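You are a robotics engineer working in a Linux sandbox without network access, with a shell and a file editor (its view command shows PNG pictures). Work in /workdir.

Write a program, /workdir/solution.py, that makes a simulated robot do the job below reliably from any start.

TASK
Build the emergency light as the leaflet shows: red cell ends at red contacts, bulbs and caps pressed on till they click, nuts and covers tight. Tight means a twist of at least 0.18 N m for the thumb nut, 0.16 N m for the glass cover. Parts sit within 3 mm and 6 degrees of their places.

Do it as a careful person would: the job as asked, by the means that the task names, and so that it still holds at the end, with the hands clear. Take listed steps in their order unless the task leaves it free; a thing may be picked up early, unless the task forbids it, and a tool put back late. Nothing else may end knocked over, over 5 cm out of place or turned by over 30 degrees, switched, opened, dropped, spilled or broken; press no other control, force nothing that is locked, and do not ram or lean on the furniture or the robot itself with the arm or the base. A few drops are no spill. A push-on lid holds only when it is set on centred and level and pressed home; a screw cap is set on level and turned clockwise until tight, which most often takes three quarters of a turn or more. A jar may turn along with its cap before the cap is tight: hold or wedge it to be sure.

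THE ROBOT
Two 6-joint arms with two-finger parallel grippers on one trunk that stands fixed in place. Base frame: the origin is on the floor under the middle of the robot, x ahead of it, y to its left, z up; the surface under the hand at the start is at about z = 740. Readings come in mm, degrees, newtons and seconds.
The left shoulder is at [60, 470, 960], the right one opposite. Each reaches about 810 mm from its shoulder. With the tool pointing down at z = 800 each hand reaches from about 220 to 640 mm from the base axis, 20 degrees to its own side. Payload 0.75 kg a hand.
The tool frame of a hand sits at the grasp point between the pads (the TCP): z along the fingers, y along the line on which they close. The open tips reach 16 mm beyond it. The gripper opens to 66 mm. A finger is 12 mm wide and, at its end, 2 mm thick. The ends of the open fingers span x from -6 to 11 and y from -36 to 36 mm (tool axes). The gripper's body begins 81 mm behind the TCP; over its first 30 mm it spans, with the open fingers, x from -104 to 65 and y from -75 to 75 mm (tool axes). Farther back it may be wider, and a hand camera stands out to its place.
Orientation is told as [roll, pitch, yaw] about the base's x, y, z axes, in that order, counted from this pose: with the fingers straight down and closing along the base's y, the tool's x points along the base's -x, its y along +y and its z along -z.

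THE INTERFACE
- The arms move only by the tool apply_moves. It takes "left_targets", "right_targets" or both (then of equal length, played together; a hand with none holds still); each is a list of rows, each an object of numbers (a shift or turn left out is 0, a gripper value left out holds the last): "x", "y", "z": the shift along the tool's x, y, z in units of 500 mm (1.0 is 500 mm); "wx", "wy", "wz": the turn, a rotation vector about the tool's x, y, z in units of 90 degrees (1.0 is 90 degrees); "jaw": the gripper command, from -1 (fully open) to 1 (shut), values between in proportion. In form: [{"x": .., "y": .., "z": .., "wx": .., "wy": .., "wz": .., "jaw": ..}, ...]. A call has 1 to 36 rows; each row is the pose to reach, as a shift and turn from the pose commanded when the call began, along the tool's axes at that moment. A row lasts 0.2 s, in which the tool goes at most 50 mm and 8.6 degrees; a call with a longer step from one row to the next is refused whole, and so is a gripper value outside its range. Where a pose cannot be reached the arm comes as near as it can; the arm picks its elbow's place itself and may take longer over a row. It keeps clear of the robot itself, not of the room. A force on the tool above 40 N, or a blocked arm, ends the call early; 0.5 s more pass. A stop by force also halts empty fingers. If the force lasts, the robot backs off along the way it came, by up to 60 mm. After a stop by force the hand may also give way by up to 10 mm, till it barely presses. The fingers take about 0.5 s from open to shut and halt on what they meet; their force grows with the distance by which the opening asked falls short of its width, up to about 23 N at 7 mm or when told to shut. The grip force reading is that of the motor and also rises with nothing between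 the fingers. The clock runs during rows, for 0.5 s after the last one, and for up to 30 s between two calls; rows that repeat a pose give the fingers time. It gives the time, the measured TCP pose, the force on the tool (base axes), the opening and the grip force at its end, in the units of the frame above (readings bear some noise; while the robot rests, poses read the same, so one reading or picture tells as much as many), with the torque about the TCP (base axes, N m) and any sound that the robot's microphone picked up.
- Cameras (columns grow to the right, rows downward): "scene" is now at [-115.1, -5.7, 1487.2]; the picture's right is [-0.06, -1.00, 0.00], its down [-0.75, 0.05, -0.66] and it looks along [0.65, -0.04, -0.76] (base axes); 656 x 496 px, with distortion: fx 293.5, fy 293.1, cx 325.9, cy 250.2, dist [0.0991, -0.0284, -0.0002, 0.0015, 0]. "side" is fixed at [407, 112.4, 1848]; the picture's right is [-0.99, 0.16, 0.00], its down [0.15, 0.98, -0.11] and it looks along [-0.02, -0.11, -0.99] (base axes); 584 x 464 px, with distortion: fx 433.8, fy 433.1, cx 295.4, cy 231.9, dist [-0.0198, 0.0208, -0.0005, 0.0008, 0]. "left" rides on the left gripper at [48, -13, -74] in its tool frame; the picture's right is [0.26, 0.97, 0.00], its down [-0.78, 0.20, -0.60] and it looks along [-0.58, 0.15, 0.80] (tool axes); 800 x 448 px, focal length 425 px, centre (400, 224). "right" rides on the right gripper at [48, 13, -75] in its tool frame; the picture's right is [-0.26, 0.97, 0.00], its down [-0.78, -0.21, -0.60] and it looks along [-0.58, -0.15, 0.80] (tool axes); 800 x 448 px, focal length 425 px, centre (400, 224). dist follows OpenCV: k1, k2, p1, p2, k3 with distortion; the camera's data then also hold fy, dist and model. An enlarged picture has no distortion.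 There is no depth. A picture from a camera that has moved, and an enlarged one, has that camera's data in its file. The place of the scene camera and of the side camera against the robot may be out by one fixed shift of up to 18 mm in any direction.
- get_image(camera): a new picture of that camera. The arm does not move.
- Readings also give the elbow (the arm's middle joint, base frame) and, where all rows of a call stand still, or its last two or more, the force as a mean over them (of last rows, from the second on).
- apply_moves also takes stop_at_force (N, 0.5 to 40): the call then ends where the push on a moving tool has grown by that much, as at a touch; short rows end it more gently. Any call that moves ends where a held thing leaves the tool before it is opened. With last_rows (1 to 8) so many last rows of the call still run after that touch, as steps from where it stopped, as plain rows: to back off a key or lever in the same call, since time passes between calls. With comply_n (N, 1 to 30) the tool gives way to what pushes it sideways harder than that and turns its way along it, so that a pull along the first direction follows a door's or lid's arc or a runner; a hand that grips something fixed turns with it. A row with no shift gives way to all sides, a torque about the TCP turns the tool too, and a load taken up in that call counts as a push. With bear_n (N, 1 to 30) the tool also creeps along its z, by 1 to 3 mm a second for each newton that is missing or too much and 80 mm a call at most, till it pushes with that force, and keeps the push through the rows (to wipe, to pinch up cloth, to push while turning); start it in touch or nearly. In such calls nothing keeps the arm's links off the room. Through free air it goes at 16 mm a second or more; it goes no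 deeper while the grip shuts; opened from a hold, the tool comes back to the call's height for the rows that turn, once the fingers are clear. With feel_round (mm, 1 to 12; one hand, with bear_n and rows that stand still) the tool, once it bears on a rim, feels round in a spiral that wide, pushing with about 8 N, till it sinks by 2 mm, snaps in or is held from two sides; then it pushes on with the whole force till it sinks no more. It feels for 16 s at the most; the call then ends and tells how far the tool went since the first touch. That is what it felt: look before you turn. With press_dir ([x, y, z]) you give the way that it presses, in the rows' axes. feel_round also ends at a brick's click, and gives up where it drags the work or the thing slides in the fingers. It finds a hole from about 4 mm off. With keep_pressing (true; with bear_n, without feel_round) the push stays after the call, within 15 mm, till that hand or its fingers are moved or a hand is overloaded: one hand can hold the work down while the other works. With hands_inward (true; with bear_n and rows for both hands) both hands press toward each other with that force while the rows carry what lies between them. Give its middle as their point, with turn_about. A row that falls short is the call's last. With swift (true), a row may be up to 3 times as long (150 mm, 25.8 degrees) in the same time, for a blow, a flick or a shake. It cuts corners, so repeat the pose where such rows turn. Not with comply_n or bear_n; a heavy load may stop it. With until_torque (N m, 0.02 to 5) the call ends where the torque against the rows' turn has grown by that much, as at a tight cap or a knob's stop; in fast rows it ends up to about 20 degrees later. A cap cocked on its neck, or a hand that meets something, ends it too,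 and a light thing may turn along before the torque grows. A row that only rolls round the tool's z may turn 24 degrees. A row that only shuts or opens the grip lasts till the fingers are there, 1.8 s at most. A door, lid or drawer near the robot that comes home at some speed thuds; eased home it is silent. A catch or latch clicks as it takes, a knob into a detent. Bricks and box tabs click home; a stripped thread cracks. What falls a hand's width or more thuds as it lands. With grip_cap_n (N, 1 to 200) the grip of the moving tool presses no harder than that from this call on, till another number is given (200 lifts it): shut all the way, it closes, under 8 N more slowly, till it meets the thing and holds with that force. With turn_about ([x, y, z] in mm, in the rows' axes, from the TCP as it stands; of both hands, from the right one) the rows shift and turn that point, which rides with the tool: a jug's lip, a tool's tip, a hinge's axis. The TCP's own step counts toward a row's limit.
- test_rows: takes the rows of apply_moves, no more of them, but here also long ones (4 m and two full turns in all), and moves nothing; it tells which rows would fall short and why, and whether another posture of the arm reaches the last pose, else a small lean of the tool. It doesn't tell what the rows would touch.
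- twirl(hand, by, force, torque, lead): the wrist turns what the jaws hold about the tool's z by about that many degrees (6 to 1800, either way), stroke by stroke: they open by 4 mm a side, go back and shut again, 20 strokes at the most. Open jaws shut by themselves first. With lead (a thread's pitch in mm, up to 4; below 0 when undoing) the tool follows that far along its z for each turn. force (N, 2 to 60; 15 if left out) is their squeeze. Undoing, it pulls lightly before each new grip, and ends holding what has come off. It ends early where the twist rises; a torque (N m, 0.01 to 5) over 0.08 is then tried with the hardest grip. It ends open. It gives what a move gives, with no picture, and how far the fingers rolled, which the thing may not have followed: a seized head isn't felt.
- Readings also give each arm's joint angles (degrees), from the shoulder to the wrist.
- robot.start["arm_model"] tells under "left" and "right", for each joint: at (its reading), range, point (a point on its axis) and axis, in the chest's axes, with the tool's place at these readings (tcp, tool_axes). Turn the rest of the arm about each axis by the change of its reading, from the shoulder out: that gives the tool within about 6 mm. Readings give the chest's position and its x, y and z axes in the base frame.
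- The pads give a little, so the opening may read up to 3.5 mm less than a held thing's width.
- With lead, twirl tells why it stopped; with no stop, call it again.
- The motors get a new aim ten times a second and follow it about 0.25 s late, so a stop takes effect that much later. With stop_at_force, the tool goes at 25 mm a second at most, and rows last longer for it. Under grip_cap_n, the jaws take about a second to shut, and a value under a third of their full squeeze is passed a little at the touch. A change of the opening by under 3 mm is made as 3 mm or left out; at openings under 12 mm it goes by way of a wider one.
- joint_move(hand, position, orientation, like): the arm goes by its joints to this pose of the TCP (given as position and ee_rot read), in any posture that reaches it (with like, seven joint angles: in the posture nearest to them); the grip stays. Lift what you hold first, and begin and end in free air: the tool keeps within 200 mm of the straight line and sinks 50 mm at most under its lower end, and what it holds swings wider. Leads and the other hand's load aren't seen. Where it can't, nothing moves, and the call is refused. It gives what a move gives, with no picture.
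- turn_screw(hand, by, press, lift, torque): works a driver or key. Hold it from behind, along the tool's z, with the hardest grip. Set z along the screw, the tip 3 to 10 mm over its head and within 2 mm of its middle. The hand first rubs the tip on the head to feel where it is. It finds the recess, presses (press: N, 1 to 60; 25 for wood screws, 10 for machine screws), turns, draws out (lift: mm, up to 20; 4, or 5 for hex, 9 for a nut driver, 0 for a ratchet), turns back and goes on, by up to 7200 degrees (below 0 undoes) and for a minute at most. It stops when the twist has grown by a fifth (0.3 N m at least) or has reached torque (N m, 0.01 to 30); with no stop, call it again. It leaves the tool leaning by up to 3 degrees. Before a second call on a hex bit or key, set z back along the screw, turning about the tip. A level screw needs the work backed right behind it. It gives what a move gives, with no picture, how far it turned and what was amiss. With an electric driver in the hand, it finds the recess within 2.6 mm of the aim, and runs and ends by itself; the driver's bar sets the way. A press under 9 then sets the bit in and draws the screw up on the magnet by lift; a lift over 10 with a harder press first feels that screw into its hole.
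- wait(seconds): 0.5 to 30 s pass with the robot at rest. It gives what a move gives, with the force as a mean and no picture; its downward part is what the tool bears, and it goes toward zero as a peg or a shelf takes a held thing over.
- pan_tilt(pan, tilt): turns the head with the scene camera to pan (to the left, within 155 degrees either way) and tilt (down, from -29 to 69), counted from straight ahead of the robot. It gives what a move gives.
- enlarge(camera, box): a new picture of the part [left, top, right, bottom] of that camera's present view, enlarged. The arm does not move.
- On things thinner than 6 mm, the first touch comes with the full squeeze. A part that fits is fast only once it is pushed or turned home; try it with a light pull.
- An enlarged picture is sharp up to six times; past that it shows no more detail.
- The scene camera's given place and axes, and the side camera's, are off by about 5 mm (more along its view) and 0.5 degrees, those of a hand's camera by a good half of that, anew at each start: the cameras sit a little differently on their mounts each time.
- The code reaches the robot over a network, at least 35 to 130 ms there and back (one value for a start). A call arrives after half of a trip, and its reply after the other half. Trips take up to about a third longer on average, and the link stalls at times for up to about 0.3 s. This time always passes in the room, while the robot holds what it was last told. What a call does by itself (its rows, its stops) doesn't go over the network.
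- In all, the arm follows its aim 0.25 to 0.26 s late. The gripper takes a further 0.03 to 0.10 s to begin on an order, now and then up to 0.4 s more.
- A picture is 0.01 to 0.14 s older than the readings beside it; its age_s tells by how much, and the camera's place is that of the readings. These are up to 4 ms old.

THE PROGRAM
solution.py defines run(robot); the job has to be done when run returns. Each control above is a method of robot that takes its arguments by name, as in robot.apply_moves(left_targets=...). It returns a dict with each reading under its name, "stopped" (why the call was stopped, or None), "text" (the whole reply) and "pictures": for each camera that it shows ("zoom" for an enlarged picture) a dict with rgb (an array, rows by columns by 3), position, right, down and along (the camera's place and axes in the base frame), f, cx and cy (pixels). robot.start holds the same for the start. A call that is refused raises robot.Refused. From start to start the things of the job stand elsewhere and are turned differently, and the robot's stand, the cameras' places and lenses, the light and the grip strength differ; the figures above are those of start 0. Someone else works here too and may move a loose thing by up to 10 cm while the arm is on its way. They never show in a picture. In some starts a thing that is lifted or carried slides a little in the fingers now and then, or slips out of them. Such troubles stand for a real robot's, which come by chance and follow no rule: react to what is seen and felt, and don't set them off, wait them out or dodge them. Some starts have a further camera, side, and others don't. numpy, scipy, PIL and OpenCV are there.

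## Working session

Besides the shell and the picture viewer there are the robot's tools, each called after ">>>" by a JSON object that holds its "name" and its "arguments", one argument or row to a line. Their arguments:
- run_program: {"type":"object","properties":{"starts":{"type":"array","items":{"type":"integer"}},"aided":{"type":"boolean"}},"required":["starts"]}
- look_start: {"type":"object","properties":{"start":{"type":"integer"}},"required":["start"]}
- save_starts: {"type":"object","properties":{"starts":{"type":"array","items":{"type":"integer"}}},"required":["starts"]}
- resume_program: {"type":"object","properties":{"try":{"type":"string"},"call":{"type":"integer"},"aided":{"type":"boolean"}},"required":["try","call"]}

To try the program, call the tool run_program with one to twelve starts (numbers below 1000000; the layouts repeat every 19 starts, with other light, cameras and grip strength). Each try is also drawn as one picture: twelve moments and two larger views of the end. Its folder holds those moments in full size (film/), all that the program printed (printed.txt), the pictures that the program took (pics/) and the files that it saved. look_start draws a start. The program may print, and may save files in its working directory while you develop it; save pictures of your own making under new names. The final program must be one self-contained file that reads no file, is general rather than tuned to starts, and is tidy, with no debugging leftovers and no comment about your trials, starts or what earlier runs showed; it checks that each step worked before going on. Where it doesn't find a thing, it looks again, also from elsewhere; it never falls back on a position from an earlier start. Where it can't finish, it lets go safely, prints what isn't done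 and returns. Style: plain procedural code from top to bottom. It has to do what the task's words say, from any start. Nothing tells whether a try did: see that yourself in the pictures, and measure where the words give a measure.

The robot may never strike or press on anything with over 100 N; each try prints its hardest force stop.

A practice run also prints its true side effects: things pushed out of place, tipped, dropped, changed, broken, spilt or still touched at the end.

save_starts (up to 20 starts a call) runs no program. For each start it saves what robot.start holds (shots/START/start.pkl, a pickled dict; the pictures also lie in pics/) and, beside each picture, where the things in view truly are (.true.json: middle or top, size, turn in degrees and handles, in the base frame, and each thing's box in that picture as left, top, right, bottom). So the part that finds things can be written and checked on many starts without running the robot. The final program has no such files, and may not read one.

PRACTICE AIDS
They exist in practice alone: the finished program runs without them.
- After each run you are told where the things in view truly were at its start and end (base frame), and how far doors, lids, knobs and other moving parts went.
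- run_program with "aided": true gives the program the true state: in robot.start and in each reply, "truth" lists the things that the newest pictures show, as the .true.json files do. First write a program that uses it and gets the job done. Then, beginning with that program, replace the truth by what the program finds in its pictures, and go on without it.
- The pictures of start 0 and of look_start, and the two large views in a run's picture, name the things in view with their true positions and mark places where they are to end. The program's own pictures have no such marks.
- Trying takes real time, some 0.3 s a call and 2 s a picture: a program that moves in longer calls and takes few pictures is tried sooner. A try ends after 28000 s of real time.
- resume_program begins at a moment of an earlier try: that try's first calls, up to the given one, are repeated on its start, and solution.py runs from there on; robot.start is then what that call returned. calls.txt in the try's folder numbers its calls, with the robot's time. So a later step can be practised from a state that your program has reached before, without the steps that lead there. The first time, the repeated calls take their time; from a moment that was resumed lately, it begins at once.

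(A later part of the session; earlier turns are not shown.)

```bash
cd /workdir; cat dev/p7*.py
```

```text
# ---------------------------------------------------------------- choosing grips and ways

ORDER = ('cell', 'surge module', 'mains terminal', 'charger module', 'front plate', 'thumb nut',
         'green cap', 'red cap', 'bulb', 'reflector', 'glass cover')
PAD = np.array([2.5, 0.0, 11.0])
GRIP_HEIGHT = {'cell': 9, 'charger module': 16, 'surge module': 14, 'mains terminal': 12, 'thumb nut': 11,
               'green cap': 9, 'red cap': 9, 'bulb': 18, 'reflector': 24, 'glass cover': 16, 'front plate': 11, 'housing': 35}
PITCH = {'thumb nut': 1.0, 'glass cover': 2.0}
CLICKING = ('green cap', 'red cap', 'bulb')
TOPPLING = CLICKING + tuple(PITCH)
LIFT = 42.0


def seats(name):
    """The places of a kind of thing, in the housing's frame."""
    if name == 'cell':
        return [level(x, 0, FLOOR_Z - 1.2, 90 if i % 2 == 0 else -90) for i, x in enumerate(CELL_X)]
    if name in POCKETS:
        return [level(*POCKETS[name][:2], FLOOR_Z)]
    if name in ('green cap', 'red cap'):
        return [level(0, PEG_Y if name == 'green cap' else -PEG_Y, WALL_Z + BLOCK_Z)]
    if name == 'front plate':
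        return [level(0, 0, WALL_Z)]
    return [level((STUD_X if name == 'thumb nut' else LAMP_X) * side, 0, WALL_Z + PLATE_Z) for side in (-1, 1)]


def free_seats(name):
    filled = [thing['seat'][:3, 3] for thing in built() if thing['kind'] == name]
    return [seat for seat in seats(name) if all(np.linalg.norm(seat[:3, 3] - place) > 5 for place in filled)]


def seat_pose(seat, height=0.0):
    return shifted(things_of('housing')[0]['pose'] @ seat, height * UP)


def grips(name, upright=False, lean=0):
    """The ways to hold a kind of thing, the most upright first: each with its cost, its width and the tool's pose on the thing.

    A thing that has to be tipped over is best held at a lean to its own axis.
    """
    kind = KINDS[name]
    widths = {'front plate': (24, 99), 'housing': (99, 4)}.get(name, [2 * half for half in kind['half']])
    places = {'housing': [(x, y) for x in (0, -35, 35, -70, 70) for y in (-58, 58)], 'cell': [(0, 0), (-9, 0), (9, 0)],
              'charger module': [(0, 0), (0, -20), (0, 20)]}.get(name, [(0, 0)])
    for off in [0] if upright else sorted(range(-48, 49, 8), key=abs):
        for tilt, (x, y), yaw in product(sorted({off + lean, off - lean}), places, (0, 180, 90, 270) if kind['fold'] else (0,)):
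            width, R, pad = widths[yaw % 180 == 0], attitude(yaw, tilt), PAD * (not upright, 1, 1)
            z = GRIP_HEIGHT[name] + 0.04 * min(abs(tilt), 180 - abs(tilt))
            if width < 60:
                yield dict(cost=(off / 20) ** 2 + abs(off) / 40 + (abs(x) / 100 if name == 'housing' else np.hypot(x, y) / 6), width=width,
                           pose=frame(R, (x, y, z if abs(tilt) < 100 else kind['height'] - z) - R @ pad))


def turned(T, yaws):
    return [T @ level(0, 0, 0, yaw) for yaw in yaws]


def alike(name, T):
    """The poses in which a thing looks as it does in this one."""
    return turned(T, range(0, 360, KINDS[name]['fold'] or 15))


def hover_over(T, name):
    """Where the hand looks at a thing before it takes it: with the fingertips clear of its top, and both its ends in view."""
    back, aside = KINDS[name]['height'] - GRIP_HEIGHT[name] + 28, np.clip(max(KINDS[name]['half']) - 20, 0, 15)
    return shifted(T, (UP - T[:3, 2]) / (1 - T[2, 2]) * back + T[:3, 0] * (aside, aside, 0))


def strain(hand, T, heavy=False):
    """A cost for the posture, which is endless out of reach.

    A stretched arm or a straight wrist moves badly, the more so under load. A pose in which a step has failed is shunned too.
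    """
    if not reachable(hand, T):
        return np.inf
    q = joints_for(hand, T)
    straight = max((70 if heavy else 52) - q[2], 0) / 9
    stretch = max(q[1] - 60, 0) / 6 + straight + max(straight - 0.5, 0) ** 2
    near_trunk = max(150 - carry(T, (-110, 0, -120))[0], 0) / 30
    apart = [(np.linalg.norm((carry(T, PAD) - carry(other, PAD))[:2]), np.sum(T[:3, :3] * other[:3, :3])) for other in world['failed']]
    tried = sum(1.5 * (distance < 5) + (distance < 25 and trace > 2.9) for distance, trace in apart)
    return stretch + 4 * abs(T[2, 1]) + abs(q[3]) / 60 + max(q[4] - 105, 28 - q[4], 0) / 12 + (q[5] / 150) ** 2 + near_trunk + tried


def best_stance(hand, thing, options):
    """The cheapest of options = [(cost, tool pose, gap)] that the hand can reach, with room for it there and above."""
    best = (np.inf, None, None)
    for cost, T, gap in sorted(((cost + strain(hand, T, reach_of(thing) > 100), T, gap) for cost, T, gap in options), key=lambda option: option[0]):
        if cost >= best[0]:
            break
        above = [shifted(T, LIFT * UP), hover_over(T, thing['kind'])]
        cost += max(strain(hand, pose) for pose in above) / 10
        if cost < best[0]:
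            room = min(hand_clearance(pose, gap, [thing]) for pose in [T, shifted(T, 0.4 * LIFT * UP)] + above)
            if room > 0.8 and cost + max(8 - room, 0) / 4 < best[0]:
                best = (cost + max(8 - room, 0) / 4, T, gap)
    return best


def penned(thing):
    """Whether something else than bare table lies beside a thing, as when a cell is between the pegs of its rack."""
    room, across = world['room'], KINDS[thing['kind']]['half'][1] + 12
    return room['table'][pixels_at(room['plan'], carry(thing['pose'], [(x, y, 0) for x in (-8, 0, 8) for y in (-across, across)]))].mean() < 0.4


def pick_stance(hand, thing, grip):
    """The fingers may close on an oblong thing askew; they then turn it straight, if it is free to turn."""
    if not KINDS[thing['kind']]['fold']:
        return best_stance(hand, thing, [(0, T @ grip['pose'], min(grip['width'] + 14, 66)) for T in alike(thing['kind'], thing['pose'])])
    most = {'cell': 50, 'charger module': 40, 'front plate': 0, 'housing': 0}.get(thing['kind'], 20)
    skews, weight, options = range(-most, most + 1, 10), 1 + 3 * penned(thing), []
    for skew, T in zip(skews, turned(thing['pose'], skews)):
        gaps = (gap for gap in np.arange(grip['width'] + (8 if thing.get('astray') else 12), 67, 4)
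                if not skew or distance_to(*body(thing), carry(T @ grip['pose'], finger_skin(gap))) > 4.5)
        options += [(weight * (abs(skew) / 8 + (skew / 30) ** 2), T @ grip['pose'], gap) for gap in islice(gaps, 1)]
    return best_stance(hand, thing, options)


def place_stance(hand, thing, grip, goals):
    return best_stance(hand, thing, [(0, T @ grip['pose'], min(grip['width'] + 7, 66)) for T in goals])


def cheapest(plans):
    return min(plans, key=lambda plan: plan['cost'], default=dict(cost=np.inf))


def plan_carry(hand, thing, goals, upright=False):
    """The best way for one hand to take a thing and put it in one of the goal poses; its cost is endless if there is none."""
    best = dict(cost=np.inf)
    for grip in grips(thing['kind'], upright, 8 * round((slant(thing['pose']) + slant(goals[0])) / 16)):
        if best['cost'] <= grip['cost']:
            continue
        place_cost, place, _ = place_stance(hand, thing, grip, goals)
        if grip['cost'] + place_cost < best['cost']:
            pick_cost, pick, gap = pick_stance(hand, thing, grip)
            if grip['cost'] + place_cost + pick_cost < best['cost']:
                best = dict(cost=grip['cost'] + place_cost + pick_cost, hand=hand, thing=thing, width=grip['width'], grip=grip['pose'],
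                            pick=pick, gap=gap, goal=place @ inverse(grip['pose']))
    return best


def least_cost(name, stance, upright=False):
    """The lowest cost of a stance over all grips."""
    best = np.inf
    for grip in grips(name, upright):
        if grip['cost'] < best:
            best = min(best, grip['cost'] + stance(grip)[0])
    return best


def seat_costs(name, goals):
    """How well each hand reaches the best of the goal poses."""
    thing = loose(name)[0]
    return {hand: least_cost(name, lambda grip: place_stance(hand, thing, grip, goals), name in PITCH) for hand in HANDS}


def free_spots(thing, giver, taker, reserved=()):
    """Places on the bare table with room round them, those that both hands reach most easily first."""
    room = world['room']
    free = room['bare'] & ~covered(room['plan'], [other for other in (*world['things'], *reserved) if other is not thing])
    spots = np.array([(x, y, TABLE_Z) for x in range(240, 600, 10) for y in range(-500, 600, 10)])
    spare = cv2.distanceTransform(free.astype(np.uint8), cv2.DIST_L2, 3)[pixels_at(room['plan'], spots)] - reach_of(thing)
    far = [np.linalg.norm((spots - SHOULDER[hand])[:, :2], axis=1) for hand in (giver, taker)]
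    cost = (np.maximum(far[0] - 520, 0) / 60) ** 2 + (np.maximum(far[1] - 510, 0) / (25 if thing['kind'] in PITCH else 50)) ** 2
    cost += np.maximum(30 - spare, 0) / 15 + np.maximum(300 - spots[:, 0], 0) / 40 + np.linalg.norm(spots - thing['pose'][:3, 3], axis=1) / 2000
    chosen = []
    for spot in spots[spare > 4][np.argsort(cost[spare > 4])]:
        if len(chosen) < 10 and all(np.linalg.norm(spot - other) > 35 for other in chosen):
            chosen.append(spot)
    return chosen


def plan_relay(name, goals):
    """The best way to set a thing down at a spot from which a hand can take it to one of the goals."""
    places = seat_costs(name, goals)
    picks = [(least_cost(name, lambda grip: pick_stance(hand, thing, grip)), hand, thing) for hand in HANDS for thing in loose(name)]
    pairs = sorted(((cost + places[taker], giver, taker, thing) for cost, giver, thing in picks for taker in HANDS), key=lambda pair: pair[0])
    best = dict(cost=np.inf)
    for least, giver, taker, thing in pairs:
        for spot in free_spots(thing, giver, taker):
            if best['cost'] <= least + 2.5:
                break
            for pose in turned(frame(p=spot), range(0, KINDS[name]['fold'] or 1, 30)):
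                onward = plan_carry(taker, dict(thing, pose=pose), goals, name in PITCH)['cost']
                if onward < best['cost']:
                    plan = plan_carry(giver, thing, alike(name, pose))
                    best = cheapest([best, dict(plan, cost=plan['cost'] + onward)])
    return dict(best, cost=best['cost'] + 3, relay=True)


def plan_righting(thing):
    """The best way to stand a toppled thing up on a free spot, or else to lay it on its side so that this can be done next."""
    kind = KINDS[thing['kind']]
    stands = [(hand, turned(frame(p=spot), range(0, 360, 15))) for hand in HANDS for spot in free_spots(thing, hand, hand)[:4]]
    best = cheapest(plan_carry(hand, thing, upright) for hand, upright in stands)
    for hand, upright in stands if best['cost'] > 12 and not kind['fold'] else []:
        for T in upright[::2]:
            lying = T @ frame(turn(y=90), (-kind['height'] / 2, 0, kind['half'][0]))
            plan = plan_carry(hand, thing, turned(lying, (0, 180)))
            if plan['cost'] + 8 < best['cost']:
                best = cheapest([best, dict(plan, cost=plan['cost'] + 8 + plan_carry(hand, dict(thing, pose=lying), upright)['cost'])])
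    return dict(best, relay=True)


def overreach(hand, points):
    """By how many steps of 30 mm the points lie beyond the easy reach of the upright hand."""
    return np.maximum(np.linalg.norm((points - SHOULDER[hand])[..., :2], axis=-1) - 548, 0) / 30


def awkwardness(name, shifts):
    """For each shift of the housing: how badly the hands would then reach the free seats, the next ones above all, and how it would hem in the parts."""
    total = 0
    for rank, kind in enumerate(ORDER[ORDER.index(name):]):
        weight = (2 if rank == 0 else 1) * (0.25 if ORDER.index(name) <= ORDER.index('thumb nut') < ORDER.index(kind) else 1)
        fetch = [min([(overreach(hand, thing['pose'][:3, 3]) / 2) ** 2 for thing in loose(kind)] + [2]) for hand in HANDS]
        for seat in free_seats(kind):
            over = np.array([overreach(hand, seat_pose(seat)[:3, 3] + shifts) for hand in HANDS])
            total += weight * (((over.T / 2) ** 2 + fetch).min(1) + (kind in PITCH or kind in CLICKING) * 1.5 * over.min(0) ** 2)
    for thing in spare_parts():
        x, y, _ = np.abs(carry(inverse(seat_pose(np.eye(4))), thing['pose'][:3, 3] - shifts)).T
        room = np.minimum(np.maximum(x - 115, y - 60), np.maximum(x - 142, y - 12)) - reach_of(thing)
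        total += (np.clip(30 - room, 0, 35) / 20) ** 2
    return total


def overhang(thing):
    """How far a thing has to be drawn away from the robot before it can rise past the edge of its platform."""
    return max(PLATFORM_X + 8 - carry(thing['pose'], foot_of(thing))[:, 0].min(), 0)


def slides_freely(shift, ignore):
    """Whether the housing has room all along a shift, and leaves room to lift the plate."""
    rim = np.array([(x, y) for x in np.linspace(-115, 115, 24) for y in (-60, 60)] + [(x, y) for x in (-115, 115) for y in np.linspace(-60, 60, 13)]
                   + [(x, y) for x in (-142, -128, 128, 142) for y in (-12, 0, 12)])
    length = np.linalg.norm(shift)
    ways = [(shift * share, min(0.2 * length * share - 5, 7)) for share in np.linspace(1, 0, int(length / 12) + 2)[1:-1]]
    ends = [(shift, 7)] + [(shift - (overhang(plate), 0, 0), 5) for plate in loose('front plate')]
    return all(clearance(carry(seat_pose(np.eye(4)), [(x, y, z) for x, y in rim + margin * np.sign(rim) for z in (5, 14)]) + way, [*built(), *ignore]) > 4
               for way, margin in ends + ways)


def plan_shift(name, urgent=False, ignore=()):
    """The best way to slide the housing towards the hands. Unless that is urgent, it has to gain much, and the hand has to pull."""
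    base = support()
    shifts = np.array([(x, y, 0) for x in range(-160, 41, 10) for y in range(-240, 241, 10) if np.hypot(x, y) > (24 if urgent else 35)])
    gains = awkwardness(name, np.zeros((1, 3))) - awkwardness(name, shifts) - np.linalg.norm(shifts, axis=1) / 100
    for shift in shifts[np.argsort(-gains)[:np.sum(gains > (0.5 if urgent else 3.5))]]:
        if slides_freely(shift, ignore):
            hands = [hand for hand in HANDS if urgent or (SHOULDER[hand] - base['pose'][:3, 3]) @ shift > 0]
            plan = cheapest(plan_carry(hand, base, [shifted(base['pose'], shift)]) for hand in hands)
            if plan['cost'] < 14:
                return dict(plan, shift=shift)
    return dict(cost=np.inf)


def plan_aside(things, reserved=()):
    """The best way to move one of these things to a free spot."""
    return dict(cheapest(plan_carry(hand, thing, turned(frame(p=spot), range(0, 360, 15)))
                         for thing in things for hand in HANDS for spot in free_spots(thing, hand, hand, reserved)[:3]), relay=True)


def plan_room(name):
    """A move that makes room for a kind of thing: of a part that hems it in, of the housing, or of a part that blocks the housing."""
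    parts, base = spare_parts(), support()
    plan = plan_aside([other for other in parts for thing in loose(name) if other is not thing and not other.get('relayed')
                       and distance_to(*body(other), carry(thing['pose'], foot_of(thing)) + 12 * UP) < 25])
    if plan['cost'] < np.inf or any(thing['pose'][2, 3] > TABLE_Z + 8 and overlap(thing, base) for thing in parts):
        return plan
    plan = plan_shift(name, True, parts)
    blocking = [thing for thing in parts if 'shift' in plan and not slides_freely(plan['shift'], [other for other in parts if other is not thing])]
    if not blocking:
        return plan
    plan = plan_aside(blocking, [dict(base, pose=shifted(base['pose'], plan['shift'] * share)) for share in (0.6, 1.2)])
    return plan if plan['cost'] < np.inf else plan_shift(name, True)


def fingertip(R):
    """The point of the fingertips that bears on a top when the tool is turned like this."""
    return np.array([2.6 - np.clip(42 * R[2, 0], -5.9, 5.9), 0, 16])


def top_of(kind):
    return min(kind['solids'][:, 4].max(), kind['height'] + 1)


def plan_touch(thing, gap):
    """The hand and the pose in which its fingertips stand on a thing's top, as upright as can be."""
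    kind = KINDS[thing['kind']]
    top, yaws = thing['pose'][:3, 3] + top_of(kind) * UP, range(0, 360, 90 if kind['fold'] else 15)
    attitudes = [(tilt, attitude(heading(thing['pose']) + yaw, tilt)) for tilt in range(-40, 41, 8) for yaw in yaws]
    options = [(abs(tilt) / 10, frame(R, top - R @ fingertip(R)), gap) for tilt, R in attitudes]
    stances = [(*best_stance(hand, thing, options), hand) for hand in HANDS]
    _, T, _, hand = min(stances, key=lambda stance: stance[0] + np.linalg.norm(tool(stance[3])[:3, 3] - top) / 800)
    if T is None:
        raise Trouble(f"no hand reaches the top of the {thing['kind']}")
    return hand, T
```

```bash
cd /workdir; pkill -f t80.py; grep -c " ok " /tmp/s0.txt; grep -c FAIL /tmp/s0.txt; ls runs/050_start79 | head -30; cat runs/050_start79/printed.txt | tail; grep -n "survey ((\|examined\|rounds\|TROUBLE\|=====" runs/050_start79/notes.txt | cut -c1-600 | head -50
```

```text
95
0
calls.txt
film
film.png
log.jsonl
notes.txt
p0003.pkl
p0004.pkl
p0005.pkl
p0007.pkl
p0009.pkl
p0011.pkl
p0013.pkl
p0015.pkl
p0017.pkl
p0019.pkl
p0021.pkl
p0023.pkl
p0026.pkl
p0028.pkl
p0030.pkl
p0032.pkl
p0034.pkl
p0036.pkl
p0038.pkl
p0040.pkl
p0042.pkl
p0044.pkl
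p0045.pkl
p0046.pkl
p0048.pkl
Trying again: the thumb nut has turned in the fingers.
Trying again: the thumb nut has turned in the fingers.
Trying again: the hands find no way to bring a green cap to its place.
Trying again: the hands find no way to bring a green cap to its place.
Trying again: the hands find no way to bring a green cap to its place.
Trying again: the hands find no way to bring a green cap to its place.
Trying again: the hands find no way to bring a green cap to its place.
Trying again: the hands find no way to bring a green cap to its place.
Trying again: the hands find no way to bring a green cap to its place.
Stopped: the hands find no way to bring a green cap to its place. Not done: green cap, red cap, bulb, reflector, glass cover.
39:46 t129 survey ((froate [267.0 -38.0] 0.91) (glaver [522.0 -293.0] 0.97) (glaver [488.0 -464.0] 0.96) (mainal [518.0 18.0] 0.95) (bululb [362.0 -236.0] 0.94) (bululb [437.0 -269.0] 0.94) (celell [209.0 148.0] 0.90) (celell [463.0 203.0] 0.90) (celell [359.0 320.0] 0.90) (surule [533.0 221.0] 0.87) (celell [461.0 245.0] 0.87) (thunut [253.0 206.0] 0.94) (thunut [314.0 151.0] 0.93) (chaule [535.0 -24.0] 0.88) (redcap [279.0 -300.0] 0.88) (reftor [311.0 -410.0] 0.85) (reftor [549.0 -118.0] 0.72))
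41:46 t129 ===== cell left shift 1.56 8.00 [418.4 -50.7] [408.4 29.3] [49.1 34.1 95.8 9.3 41.9 -48.0]
54:63 t162 ===== cell left  2.03 0.00 [461.1 245.3] [398.8 33.8] [51.4 53.6 60.0 1.5 64.0 47.1]
68:87 t196 ===== cell left  2.51 0.00 [359.5 319.9] [400.1 65.8] [49.1 48.6 70.1 1.6 59.0 44.8]
79:108 t223 ===== cell left  2.83 0.00 [462.7 203.1] [401.3 98.7] [46.6 44.3 78.6 1.6 54.8 42.4]
90:128 t245 ===== cell left  4.75 16.00 [209.5 147.6] [398.0 0.0] [58.7 52.5 64.0 -14.6 53.7 -117.3]
103:150 t274 ===== surge module left  11.69 32.00 [533.1 220.7] [422.5 -69.7] [64.5 67.0 38.4 -30.4 60.5 -108.2]
120:191 t372 ===== mains terminal right relay 13.51 32.00 [518.3 18.5] [390.0 -330.0] [30.6 41.5 94.0 -12.2 71.8 -18.4]
127:208 t413 ===== mains terminal right  1.92 0.00 [390.6 -330.5] [370.0 -71.1] [50.9 43.9 78.1 2.8 55.8 55.4]
139:235 t443 ===== charger module right  6.61 32.00 [534.8 -23.6] [396.3 -34.6] [61.9 44.7 82.9 -38.7 43.5 -85.6]
142:242 t453 TROUBLE the fingers do not get round the charger module
144:247 t461 survey ((froate [267.0 -38.0] 0.91) (glaver [522.0 -293.0] 0.97) (glaver [488.0 -463.0] 0.96) (bululb [362.0 -236.0] 0.94) (bululb [437.0 -269.0] 0.94) (thunut [253.0 206.0] 0.94) (thunut [314.0 151.0] 0.93) (redcap [279.0 -300.0] 0.88) (chaule [535.0 -24.0] 0.87) (reftor [549.0 -117.0] 0.86) (reftor [311.0 -410.0] 0.78))
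145:247 t461 ===== charger module right  8.57 24.00 [535.4 -23.6] [396.3 -34.6] [60.9 43.6 81.5 -26.3 45.5 83.8]
156:273 t505 ===== front plate left  2.45 16.00 [266.7 -37.9] [397.7 11.5] [57.7 47.5 66.5 -14.0 55.8 61.5]
165:302 t547 survey ((glaver [521.0 -293.0] 0.97) (glaver [488.0 -464.0] 0.96) (bululb [362.0 -236.0] 0.94) (bululb [437.0 -269.0] 0.94) (thunut [253.0 206.0] 0.94) (thunut [314.0 151.0] 0.93) (redcap [279.0 -300.0] 0.88) (reftor [549.0 -117.0] 0.84) (reftor [311.0 -410.0] 0.81))
167:302 t547 ===== thumb nut left  1.10 0.00 [314.4 151.1] [400.0 141.3] [43.5 34.6 88.7 1.4 54.3 -4.7]
194:396 t713 ===== thumb nut left relay 5.29 0.00 [253.2 205.9] [300.0 -20.0] [63.1 53.3 62.7 1.9 61.7 30.8]
199:410 t732 ===== thumb nut right  1.17 0.00 [300.3 -20.7] [397.9 -119.0] [45.1 37.0 83.7 2.8 57.0 3.8]
210:434 t765 TROUBLE the thumb nut has turned in the fingers
215:450 t786 survey ((glaver [488.0 -463.0] 0.96) (glaver [522.0 -293.0] 0.95) (bululb [362.0 -236.0] 0.94) (bululb [437.0 -269.0] 0.94) (thunut [301.0 -20.0] 0.90) (redcap [279.0 -300.0] 0.88) (reftor [311.0 -410.0] 0.81) (reftor [549.0 -117.0] 0.79))
216:450 t786 ===== thumb nut right  2.85 0.00 [301.3 -19.9] [394.4 -119.7] [45.3 36.6 84.5 3.0 56.8 -25.2]
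227:471 t813 TROUBLE the thumb nut has turned in the fingers
232:487 t834 survey ((glaver [488.0 -464.0] 0.96) (glaver [522.0 -293.0] 0.96) (bululb [362.0 -236.0] 0.94) (bululb [437.0 -269.0] 0.94) (thunut [304.0 -16.0] 0.89) (redcap [279.0 -300.0] 0.88) (reftor [311.0 -410.0] 0.85) (reftor [549.0 -117.0] 0.79))
233:487 t834 ===== thumb nut right  3.19 0.00 [304.1 -15.9] [394.4 -118.8] [45.3 36.7 84.3 3.1 57.0 79.6]
262:577 t1012 rounds (4.91 0.36) (4.94 0.38)
263:577 t1012 examined green cap [440.2 10.7 770.0] 0.38 [390.9 5.4 798.7] 63.92
264:577 t1012 TROUBLE the hands find no way to bring a green cap to its place
266:581 t1048 survey ((grecap [391.0 5.0] 0.38) (glaver [488.0 -464.0] 0.96) (glaver [522.0 -293.0] 0.96) (bululb [362.0 -236.0] 0.94) (bululb [437.0 -269.0] 0.94) (redcap [279.0 -300.0] 0.88) (reftor [549.0 -117.0] 0.83) (reftor [311.0 -410.0] 0.81))
267:581 t1048 TROUBLE the hands find no way to bring a green cap to its place
269:584 t1048 survey ((grecap [391.0 5.0] 0.38) (glaver [488.0 -464.0] 0.96) (glaver [522.0 -293.0] 0.96) (bululb [362.0 -236.0] 0.94) (bululb [437.0 -269.0] 0.94) (redcap [279.0 -300.0] 0.88) (reftor [549.0 -117.0] 0.87) (reftor [311.0 -410.0] 0.84))
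270:584 t1048 TROUBLE the hands find no way to bring a green cap to its place
272:587 t1048 survey ((grecap [391.0 5.0] 0.38) (glaver [522.0 -293.0] 0.97) (glaver [488.0 -464.0] 0.96) (bululb [362.0 -236.0] 0.94) (bululb [437.0 -269.0] 0.94) (redcap [279.0 -300.0] 0.88) (reftor [311.0 -410.0] 0.85) (reftor [549.0 -117.0] 0.84))
273:587 t1048 TROUBLE the hands find no way to bring a green cap to its place
275:590 t1048 survey ((grecap [391.0 5.0] 0.38) (glaver [488.0 -464.0] 0.96) (glaver [522.0 -293.0] 0.96) (bululb [362.0 -236.0] 0.94) (bululb [437.0 -269.0] 0.94) (redcap [279.0 -300.0] 0.88) (reftor [549.0 -117.0] 0.86) (reftor [311.0 -410.0] 0.81))
276:590 t1048 TROUBLE the hands find no way to bring a green cap to its place
278:593 t1048 survey ((grecap [391.0 5.0] 0.38) (glaver [522.0 -293.0] 0.97) (glaver [488.0 -464.0] 0.96) (bululb [362.0 -236.0] 0.94) (bululb [437.0 -269.0] 0.94) (redcap [279.0 -300.0] 0.88) (reftor [311.0 -410.0] 0.88) (reftor [549.0 -117.0] 0.84))
279:593 t1048 TROUBLE the hands find no way to bring a green cap to its place
281:596 t1048 survey ((grecap [391.0 5.0] 0.38) (glaver [488.0 -464.0] 0.96) (glaver [522.0 -293.0] 0.96) (bululb [362.0 -236.0] 0.94) (bululb [437.0 -269.0] 0.94) (redcap [279.0 -300.0] 0.88) (reftor [310.0 -410.0] 0.86) (reftor [549.0 -117.0] 0.84))
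282:596 t1048 TROUBLE the hands find no way to bring a green cap to its place
284:599 t1048 survey ((grecap [391.0 5.0] 0.38) (glaver [488.0 -464.0] 0.96) (glaver [522.0 -293.0] 0.95) (bululb [362.0 -236.0] 0.94) (bululb [437.0 -269.0] 0.94) (redcap [279.0 -300.0] 0.88) (reftor [549.0 -117.0] 0.87) (reftor [311.0 -410.0] 0.84))
285:599 t1048 TROUBLE the hands find no way to bring a green cap to its place
```

```bash
cd /workdir; cat dev/p6*.py
```

```text
# ---------------------------------------------------------------- trimming the arms and cameras

TRIM_SPREAD = np.array([1, 1, 1, 3, 3, 3, 5, 5, 5, 3, 3, 3, 0.4, 0.4, 0.4])


def attitude(yaw, tilt=0.0, lean=0.0):
    """Fingers down, then leant about the tool's x, tilted about its y and turned about the vertical."""
    return turn(z=yaw) @ turn(y=tilt) @ turn(x=lean) @ FINGERS_DOWN


def look_pose(hand, point, R, distance):
    """The pose in which the hand's camera has the point just above the middle of its picture."""
    mount = camera_mount(hand)
    return frame(R, point - R @ (mount[:3, :3] @ (0, -0.12 * distance, distance) + mount[:3, 3]))


def varied_looks(hand, points, count):
    """Poses that look at the points with the joints as different as can be."""
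    poses = [look_pose(hand, point, attitude(yaw, tilt, lean), distance) for point in points for yaw in range(-180, 180, 30)
             for tilt in (-20, 0, 25) for lean in (-25, 0, 25) for distance in (215, 290)]
    poses = [T for T in poses if T[2, 3] > 865 and T[0, 3] > 260 and reachable(hand, T) and hand_clearance(T, 66) > 20]
    if not poses:
        return []
    angles = np.array([joints_for(hand, T) for T in poses]) / (20, 30, 40, 25, 25, 70)
    chosen = [np.linalg.norm(angles - angles.mean(0), axis=1).argmin()]
    while len(chosen) < count:
        chosen.append(np.linalg.norm(angles[:, None] - angles[chosen], axis=2).min(1).argmax())
    return [poses[i] for i in chosen[:1] + sorted(chosen[1:], key=lambda i: angles[i, 5])]


def sight(view, thing, doubt):
    """Fits a large thing freely to one view in which it may be off by so many pixels; gives pose, share of edges and weights."""
    solids, T = body(thing)
    tries = [shift_search(view, solids, nudged(T, (0, 0, 0, 0, 0, yaw)), (), doubt, doubt / 18) for yaw in (-4, 0, 4)]
    T, quality, firmness = fit([view], solids, max(tries, key=lambda t: t[0])[1], (), (30, 30, 30, 6, 6, 6), (16, 12, 8, 5, 3, 3))
    spread = np.linalg.inv(firmness + 1e-4 * np.eye(6)) + np.diag([0.6] * 3 + [0.2] * 3) ** 2
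    return T, quality, np.linalg.cholesky(np.linalg.inv(spread)).T


def solve_trims(sightings, landmarks, guesses):
    """Sets the trims of both arms and the places of the landmarks so that all sightings agree; gives each one's misfit."""
    def unpack(values):
        trims = dict(zip(HANDS, values[:30].reshape(2, 15) * TRIM_SPREAD))
        common = np.r_[values[30:32] * 12, 0, 0, 0, values[32]]
        return trims, [nudged(T, common + (4 * x, 4 * y, 0, 0, 0, yaw)) for T, (x, y, yaw) in zip(guesses, values[33:].reshape(-1, 3))]

    def misfit(values):
        trims, poses = unpack(values)
        return np.concatenate([weights @ gap_between(true_pose(hand, q, trims[hand]) @ camera_mount(hand, trims[hand]) @ seen, poses[number])
                               for hand, q, number, seen, weights in sightings] + [values])
    result = least_squares(misfit, np.zeros(33 + 3 * len(landmarks)), loss='soft_l1', f_scale=2.5, xtol=1e-4)
    trims, poses = unpack(result.x)
    for hand in HANDS:
        arms[hand]['trim'] = trims[hand]
    for thing, T in zip(landmarks, poses):
        thing['pose'] = T
    return np.linalg.norm(result.fun[:6 * len(sightings)].reshape(-1, 6), axis=1)


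def calibrate():
    """Each hand looks at the housing and the plate from many sides; that tells where its fingers and camera truly are."""
    landmarks = things_of('housing') + things_of('front plate')
    guesses, sightings = [thing['pose'] for thing in landmarks], []
    for hand in HANDS:
        points = [thing['pose'][:3, 3] + (0, 50 * SIDE[hand], 15) for thing in landmarks]
        for T in varied_looks(hand, points, 9):
            try:
                go(hand, T)
            except Trouble:
                continue
            view = hand_view(hand)
            known = sum(sighting[0] == hand for sighting in sightings)
            for number, thing in enumerate(landmarks):
                seen, quality, weights = sight(view, thing, 120 if known < 2 else 60)
                note('sight', hand, number, quality, gap_between(seen, thing['pose']))
                if quality > 0.6:
                    sightings.append((hand, joints(hand), number, inverse(view['T']) @ seen, weights))
            if sightings:
                misfits = solve_trims(sightings, landmarks, guesses)
        park(hand)
    if min(sum(sighting[0] == hand for sighting in sightings) for hand in HANDS) < 5:
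        raise Trouble('the hands have not seen the housing and the plate well enough')
    note('misfits', misfits, [arms[hand]['trim'] for hand in HANDS])
    solve_trims([sighting for sighting, misfit in zip(sightings, misfits) if misfit < 8], landmarks, guesses)


def table_plan(views):
    return plan_view(views, (170, -560), (860, 700))


def trim_all():
    """Finds the housing and the plate, and trims the arms and the scene camera by them."""
    for hand in HANDS:
        park(hand)
    plan = table_plan(scene_views())
    world['things'] = recognise(plan, ['housing', 'front plate'], [])
    if len(world['things']) < 2:
        raise Trouble('the housing or the front plate is not in sight')
    world['stand'] = dict(things_of('front plate')[0])
    map_room(plan)
    seen = [thing['pose'][:3, 3] for thing in world['things']]
    for thing in world['things']:
        thing['pose'] = levelled(thing['pose'], TABLE_Z + STAND_Z * (thing['kind'] == 'front plate'))
    calibrate()
    world['scene_shift'] = np.mean([thing['pose'][:3, 3] - place for thing, place in zip(world['things'], seen)], 0)
    world['stand'] = dict(things_of('front plate')[0])
    things_of('housing')[0]['seat'] = np.eye(4)


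def get_bearings():
    """Trims the robot; if that fails, it turns its head and looks again."""
    for pan in (12, -12):
        try:
            return trim_all()
        except Trouble as trouble:
            print(f'Trying again: {trouble}.')
            ask('pan_tilt', pan=pan, tilt=48)
            world['scene'] = ask('get_image', camera='scene')['pictures']['scene']
    trim_all()


# ---------------------------------------------------------------- keeping track of the things

def levelled(T, z=None):
    """The pose made level, unless it clearly isn't."""
    return level(T[0, 3], T[1, 3], T[2, 3] if z is None else z, heading(T)) if slant(T) < 9 else T


def forget(thing):
    world['things'] = [other for other in world['things'] if other is not thing]
    world['misses'].append(thing)


def support():
    """The housing, or the plate once it covers the housing."""
    return [thing for thing in things_of('housing') + things_of('front plate') if 'seat' in thing][-1]


def move_work(pose):
    """Notes a new pose of the support, and of all that goes with it."""
    T = pose @ inverse(support()['seat'])
    for thing in built():
        thing['pose'] = T @ thing['seat']


def find_work(view, pivot, yaws, doubt):
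    """Searches a view for the support, turned about a point and shifted by up to so many pixels; gives its pose and the share of edges."""
    base, start, tries, fits = support(), support()['pose'], [], []
    for yaw in yaws:
        move_work(frame(turn(z=yaw), pivot) @ frame(p=-pivot) @ start)
        tries.append(shift_search(view, *body(base), neighbours(base, built()), doubt, doubt / 18, 140))
    for _, pose in sorted(tries, key=lambda found: -found[0])[:3]:
        move_work(pose)
        fits.append(refit([view], base, built(), (6, 6, 2, 0.6, 0.6, 3), (10, 7, 5, 3)))
    move_work(start)
    return max(fits, key=lambda found: found[1])


def gone(plan, thing):
    """Whether a plan view shows bare table where a thing was."""
    column, row = project(plan, thing['pose'][:3, 3]).astype(int)
    return 0 <= row < plan['seen'].shape[0] and 0 <= column < plan['seen'].shape[1] and bare_table(plan)[row, column]


def survey():
    """Looks the table over with the scene camera, and notes anew where the things are."""
    for hand in HANDS:
        park(hand)
    plan, base = table_plan(scene_views()), support()
    _, quality = refit([plan], base, built(), (3, 3, 3, 0.3, 0.3, 1), (4, 3))
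    note('survey work', quality)
    if quality < 0.6:
        pose, better = max((find_work(plan, base['pose'][:3, 3], range(-60, 61, 5), doubt) for doubt in (45, 110)), key=lambda found: found[1])
        note('refound', better, gap_between(pose, base['pose']))
        if better > max(quality + 0.1, 0.5):
            move_work(levelled(pose, TABLE_Z + base['seat'][2, 3]))
    earlier = [thing for thing in world['things'] if 'seat' not in thing and not thing.get('astray')]
    known = [thing for thing in world['things'] if 'seat' in thing or thing.get('astray')]
    world['things'] = known + recognise(plan, KINDS, known)
    for thing in earlier:
        for other in things_of(thing['kind']):
            if 'tries' in thing and 'seat' not in other and overlap(thing, other):
                other['tries'] = thing['tries']
        if not gone(plan, thing) and len(things_of(thing['kind'])) < KINDS[thing['kind']]['count']:
            if not any(overlap(thing, other) for other in world['things'] if 'seat' not in other):
                world['things'].append(thing)
    map_room(plan)
    note('survey', [(thing['kind'][:3] + thing['kind'][-3:], thing['pose'][:2, 3].round(), thing.get('score', 0)) for thing in world['things'] if 'seat' not in thing])


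def stray_colour(plan, name):
    """For each pixel: how densely the colours of a kind lie round it where the known things should show other ones."""
    size = plan['seen'].shape[::-1]
    pixels = np.stack(np.meshgrid(*(np.linspace(2, length - 3, length // 4) for length in size)), -1)
    expected = cast(plan, [body(thing) for thing in world['things']], pixels.reshape(-1, 2))[1].reshape(pixels.shape[:2])
    own = likeness(plan, KINDS[name]['keys']) * ~bare_table(plan)
    for material in np.unique(expected):
        explained = likeness(plan, [material]) * cv2.resize(cv2.dilate((expected == material).astype(np.float32), np.ones((3, 3))), size)
        if material == ORANGE and BRASS in KINDS[name]['keys'] and explained.max() > 0.8:  # brass is only a little yellower
            explained = explained * np.clip((plan['tint'][..., 1] - np.median(plan['tint'][explained > 0.8, 1]) + 0.11) / 0.06, 0, 1)
        own = own * (1 - explained)
    inner, outer = (cv2.GaussianBlur(own.astype(np.float32), (0, 0), min(share * min(KINDS[name]['half']), 60)) for share in (0.7, 2))
    return inner - outer


def agreement(view, solids, T, others):
    """From 0 to 1: how well a view shows the edges of a shape, and its colours between them."""
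    T, quality, _ = fit([view], solids, T, others, (1.5, 1.5, 1.5, 1, 1, 1), (4, 3), spacing=3.0)
    corners = project(view, carry(T, outline(solids, (0, 0, 0), 10)[0]))
    pixels = np.stack(np.meshgrid(*np.linspace(corners.min(0), corners.max(0), 30).T), -1).reshape(-1, 2)
    _, material, _, owner = cast(view, [(solids, T)] + others, pixels)
    off = (((sample(view['tint'], pixels[:, None]) - view['tints'][material]) / (0.4, 0.22, 0.22)) ** 2).sum(2).min(1)
    own = (owner == 0) & (material != HIDDEN)
    return quality * np.sum(1 / (1 + off[own] ** 2 / 4)) / (own.sum() + 10)


def end_for_end(views, thing):
    """Puts the noted pose of a cover right if its ribs, which belong round the glass, show at the other end; tells whether they did."""
    angles, heights = np.meshgrid(np.radians(np.arange(0, 360, 1.5)), np.r_[8:18, 23:33])
    wall, ribs, seen = np.stack([28.3 * np.cos(angles), 28.3 * np.sin(angles), heights], -1), 0, 0
    for view in views:
        pixels, eye = project(view, carry(thing['pose'], wall)), carry(inverse(thing['pose']), view['T'][:3, 3])
        _, material, _, owner = cast(view, [body(thing)] + neighbours(thing, world['things']), pixels.reshape(-1, 2))
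        facing = wall[..., :2] @ eye[:2] / 28.3 > 28.3 + 0.15 * np.linalg.norm(eye)
        shade = np.where(facing & ((owner == 0) & (material != HIDDEN)).reshape(facing.shape), sample(view['tint'], pixels)[..., 0], np.nan)
        ripple = (2 * shade - np.roll(shade, 5, 1) - np.roll(shade, -5, 1)).reshape(2, 10, -1)
        ribs, seen = ribs + np.abs(np.nansum(ripple, 1)).sum(1), seen + np.isfinite(ripple).sum((1, 2))
    lower, upper = ribs / (seen + 100)
    note('ribs', lower * 100, upper * 100, seen)
    wrong = lower > 2.5 * upper + 0.03
    if wrong:
        thing['pose'] = levelled(thing['pose'] @ frame(turn(y=180), KINDS['glass cover']['height'] * UP))
        thing.update(astray=True, relayed=False)
    return wrong


def tumble(views, name, middle, heights):
    """Fits a thing to the views from many attitudes, each with a point of its axis at the middle; gives evidence, score and pose of the best fit."""
    solids, others = KINDS[name]['solids'], neighbours(dict(kind=name, pose=frame(p=middle)), world['things'])
    is_round, spread, fits, found = solids[:, 0].all(), (9, 9, 9, 20, 20, 20), [], []
    for polar, z in product(range(0, 181, 30) if is_round else [0], heights):
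        for yaw in np.linspace(0, 360, int(12 * np.sin(np.radians(polar))) + 1 if is_round else 24, endpoint=False):
            R = turn(z=yaw) @ turn(y=polar)
            fits.append(fit(views, solids, frame(R, middle - R[:, 2] * z), others, spread, (20, 14, 9, 5), spacing=7.0))
    for T, _, _ in sorted(fits, key=lambda result: -result[1])[:12]:
        T = fit(views, solids, T, others, spread, (7, 4, 3), spacing=3.0)[0]
        if is_round:
            T = frame(turn(z=np.degrees(np.arctan2(T[1, 2], T[0, 2]))) @ turn(y=slant(T)), T[:3, 3])
        scores = [agreement(view, solids, T, others) for view in views]
        found.append((np.sqrt([len(visible_edges(view, solids, T, others)[0]) for view in views]) @ scores, np.mean(scores), T))
    return max(found, key=lambda result: result[0])


def fit_anyhow(views, name, point):
    """Fits a thing of a kind to views of a place, at any height; a round one may also lie on its side or stand on its head."""
    kind = KINDS[name]
    low, high = kind['solids'][:, 3].min(), kind['solids'][:, 4].max()
    grid = point * (1, 1, 0) + np.mgrid[-66:67:3, -66:67:3, TABLE_Z + 8:TABLE_Z + 105:3].reshape(3, -1).T
    plans = [plan_view([view], point[:2] - 150, point[:2] + 150) for view in views]
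    middle = grid[sum(stray_colour(plan, name)[pixels_at(plan, grid)] for plan in plans).argmax()]
    rough = tumble(views, name, middle, np.arange(low + 5, high, 9))
    finer = tumble(views, name, carry(rough[2], (low + high) / 2 * UP), [(low + high) / 2])
    _, score, T = max(rough, finer, key=lambda result: result[0])
    note('rounds', rough[:2], finer[:2])
    pose = levelled(T @ inverse(kind['model']))
    return dict(kind=name, pose=pose, score=score, examined=True, astray=slant(pose) > 9 or pose[2, 3] > TABLE_Z + 8)


def looks_at(point, count):
    """Brings the nearer hand to so many sides of a point, and gives its view from each."""
    hand = min(HANDS, key=lambda hand: np.linalg.norm(point - SHOULDER[hand]))
    make_way(hand)
    for T in varied_looks(hand, [point], count):
        go(hand, T, 66)
        yield hand_view(hand)


def examine(name, point):
    """Looks closely for a thing that may have fallen or toppled at a place; tells whether it is there."""
    views = [dict(view, plain=0.6) for view in looks_at(point, 4)]
    thing = fit_anyhow(views, name, point) if views else dict(score=0)
    note('examined', name, point, thing['score'], *((thing['pose'][:3, 3], slant(thing['pose'])) if views else ()))
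    if thing['score'] > 0.34:
        world['things'].append(thing)
        if name == 'glass cover':
            end_for_end(views, thing)
    return thing['score'] > 0.34


def suspects(plan, name):
    """The places where a plan view shows the colours of a missing thing, the likeliest first."""
    density, room = stray_colour(plan, name) * table_top(plan), world['room']
    rows, columns = np.nonzero((density >= cv2.dilate(density, np.ones((61, 61)))) & (density > 0.12))
    points = on_level(plan, np.c_[columns, rows], TABLE_Z + 30)
    lost = [miss['pose'][:2, 3] for miss in world['misses'] if miss['kind'] == name]
    away = np.linalg.norm(points[:, :2] - lost[-1], axis=1) if lost else 0
    promise = density[rows, columns] / (1 + (away / 150) ** 2) * ~room['tall'][pixels_at(room['plan'], points)]
    return points[np.argsort(-promise)[:np.sum(promise > 0.07)]]


def search(name):
    """Looks for a missing thing: where the scene camera shows its colours, and then with the hands' cameras all over the table."""
    room, tried = world['room'], list(suspects(world['room']['plan'], name)[:3])
    if any(examine(name, point) for point in tried):
        return
    unexplained = cv2.blur((~room['bare'] & ~room['tall']).astype(np.float32), (160, 160))
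    points = [np.array((x, y, TABLE_Z)) for x in (280, 460, 640) for y in (-380, -190, 0, 190, 380, 570)]
    for point in sorted(points, key=lambda point: -unexplained[pixels_at(room['plan'], point)]):
        count = len(things_of(name))
        plans = [plan_view([view], point[:2] - 190, point[:2] + 190) for view in looks_at(point, 2)]
        for plan in plans:
            world['things'] += recognise(plan, KINDS, world['things'])
        note('search', point, len(world['things']))
        if len(things_of(name)) > count:
            return
        for place in [place for plan in plans for place in suspects(plan, name)[:1]]:
            if all(np.linalg.norm(place - other) > 50 for other in tried):
                tried.append(place)
                if examine(name, place):
                    return
    raise Trouble(f'a {name} is not in sight')
```

View /workdir/runs/050_start79/film.png

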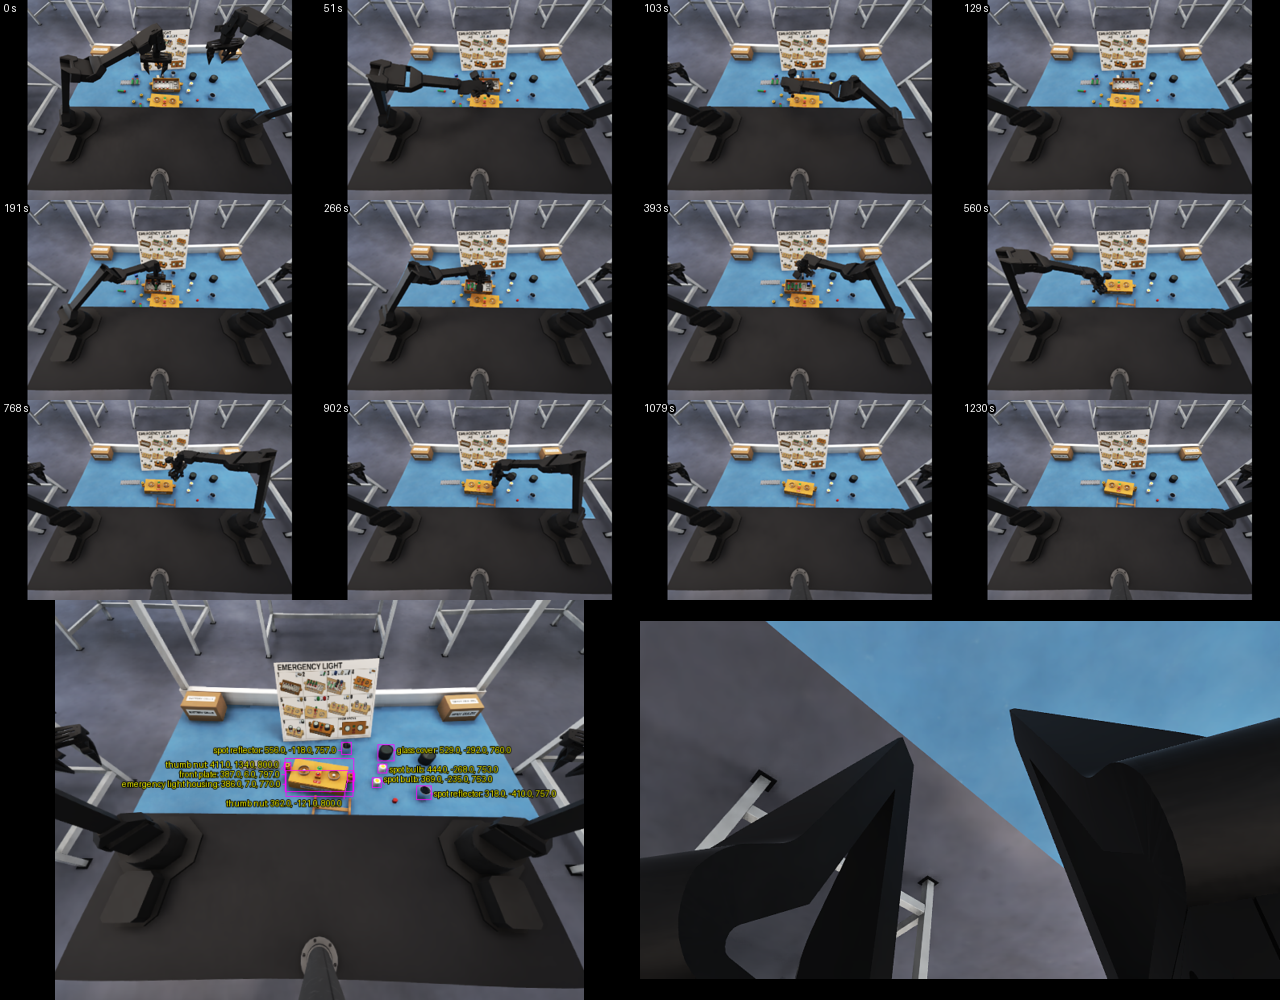

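```bash
cd /workdir; ls runs/050_start79/film; cat dev/t73.py; cat dev/sh.py; cat dev/t30.py | head -80
```

```text
00_0s.png
01_51s.png
02_103s.png
03_129s.png
04_191s.png
05_266s.png
06_393s.png
07_560s.png
08_768s.png
09_902s.png
10_1079s.png
11_1230s.png
exec(open('/workdir/dev/t30.py').read().split("if __name__")[0])
def note(*a): pass
def setup(run,a,b):
    ps=[load(f) for f in sorted(glob.glob(f'/workdir/runs/{run}/p*.pkl')) if a<=int(f[-8:-4])<=b]
    state(run,ps[0])
    for h in HANDS: arms[h].update(ps[-1]['arms'][h])
    world['things']=ps[-1]['things']; world['failed']=[]; world['reading']=ps[-1]['r']
    ps=[p for p in ps if p['cam']=='scene']
    pl=table_plan([make_view(p['rgb'],shifted(camera_pose(p),world['scene_shift']),p['f'],(p['cx']-.5,p['cy']-.5)) for p in ps]); map_room(pl)
    return pl
if __name__=='__main__':
    pl=setup('049_start63',421,426)
    th=loose('thumb nut')[0]; print(th['pose'][:3,3],support()['pose'][:3,3],heading(support()['pose']))
    print(KINDS['thumb nut']['solids'], KINDS['thumb nut']['height'])
    rows=[]
    for g in grips('thumb nut'):
        for T in alike('thumb nut',th['pose']):
            T=T@g['pose']; h='left'
            if reachable(h,T):
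                gap=g['width']+14
                c=[min(clearance(carry(P,finger_skin(gap)),[th]) for P in (T,shifted(T,.4*LIFT*UP),shifted(T,LIFT*UP),hover_over(T,'thumb nut'))),min(clearance(carry(P,BODY_SKIN)) for P in (T,shifted(T,.4*LIFT*UP),shifted(T,LIFT*UP),hover_over(T,'thumb nut')))]
                rows.append((min(c[0],c[1]-6),round(slant(g['pose'])),round(heading(T@np.diag([-1,1,-1,1]))),round(strain(h,T),1),np.round(c,1)))
    for r in sorted(rows,key=lambda r:-r[0])[:12]: print(r)
    for t in world['things']: print(t['kind'],t['pose'][:3,3].round(),'seat' in t)
    im=pl['rgb'].copy(); im[world['room']['tall']]//=2
    cv2.imwrite('/workdir/v.png',np.rot90(im)[:,:,::-1])
import sys; sys.path.insert(0,'/workdir/dev')
from dv import *
run=sys.argv[1]; ns=[int(a) for a in sys.argv[2:] if a.isdigit()]
fs=sorted(glob.glob(f'/workdir/runs/{run}/p*.pkl')); ps=[load(f) for f in fs if (int(f[-8:-4]) in ns if len(ns)!=2 else ns[0]<=int(f[-8:-4])<=ns[1])]
sheet([p['rgb'] for p in ps],'/workdir/v.png',2 if len(ps)<=6 else 3,1. if len(ps)<=4 else .8 if len(ps)<=6 else .6,[p['file'][-8:-4]+p['cam'] for p in ps])
exec(open('/workdir/dev/all1.py').read())
def state(run,p):
    n,w,a=pickle.load(open(f"/workdir/runs/{run}/state_{p['tag'].split()[0]}.pkl",'rb')); world.update(w); return w
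def inhand(run,n):
    p=load(f'/workdir/runs/{run}/p{n:04d}.pkl'); state(run,p); v=handview(p); h=p['cam']; th=arms[h]['held']; th['pose']=held_pose(h)
    oth=built()
    P,q=refit([v],th,oth,(2,2,1,1.5,1.5,1.5),(14,9,5,3),spacing=3.)
    g=gap_between(inverse(tool(h))@P,arms[h]['grip']); print(run,n,v['gain'],q,g)
    im=overlay(v,[body(dict(th,pose=P))],[body(o) for o in oth],s=2); c=(project(v,carry(P,(0,0,10)))*2).astype(int)
    im=cv2.copyMakeBorder(im,200,200,200,200,0); return im[c[1]:c[1]+400,c[0]:c[0]+400],'%s %d %.2f'%(run[-2:],n,q)
if __name__=='__main__':
    o=[inhand(a.split(':')[0],int(a.split(':')[1])) for a in sys.argv[1:]]
    sheet([i for i,_ in o],'/workdir/v.png',4,labels=[l for _,l in o])
```

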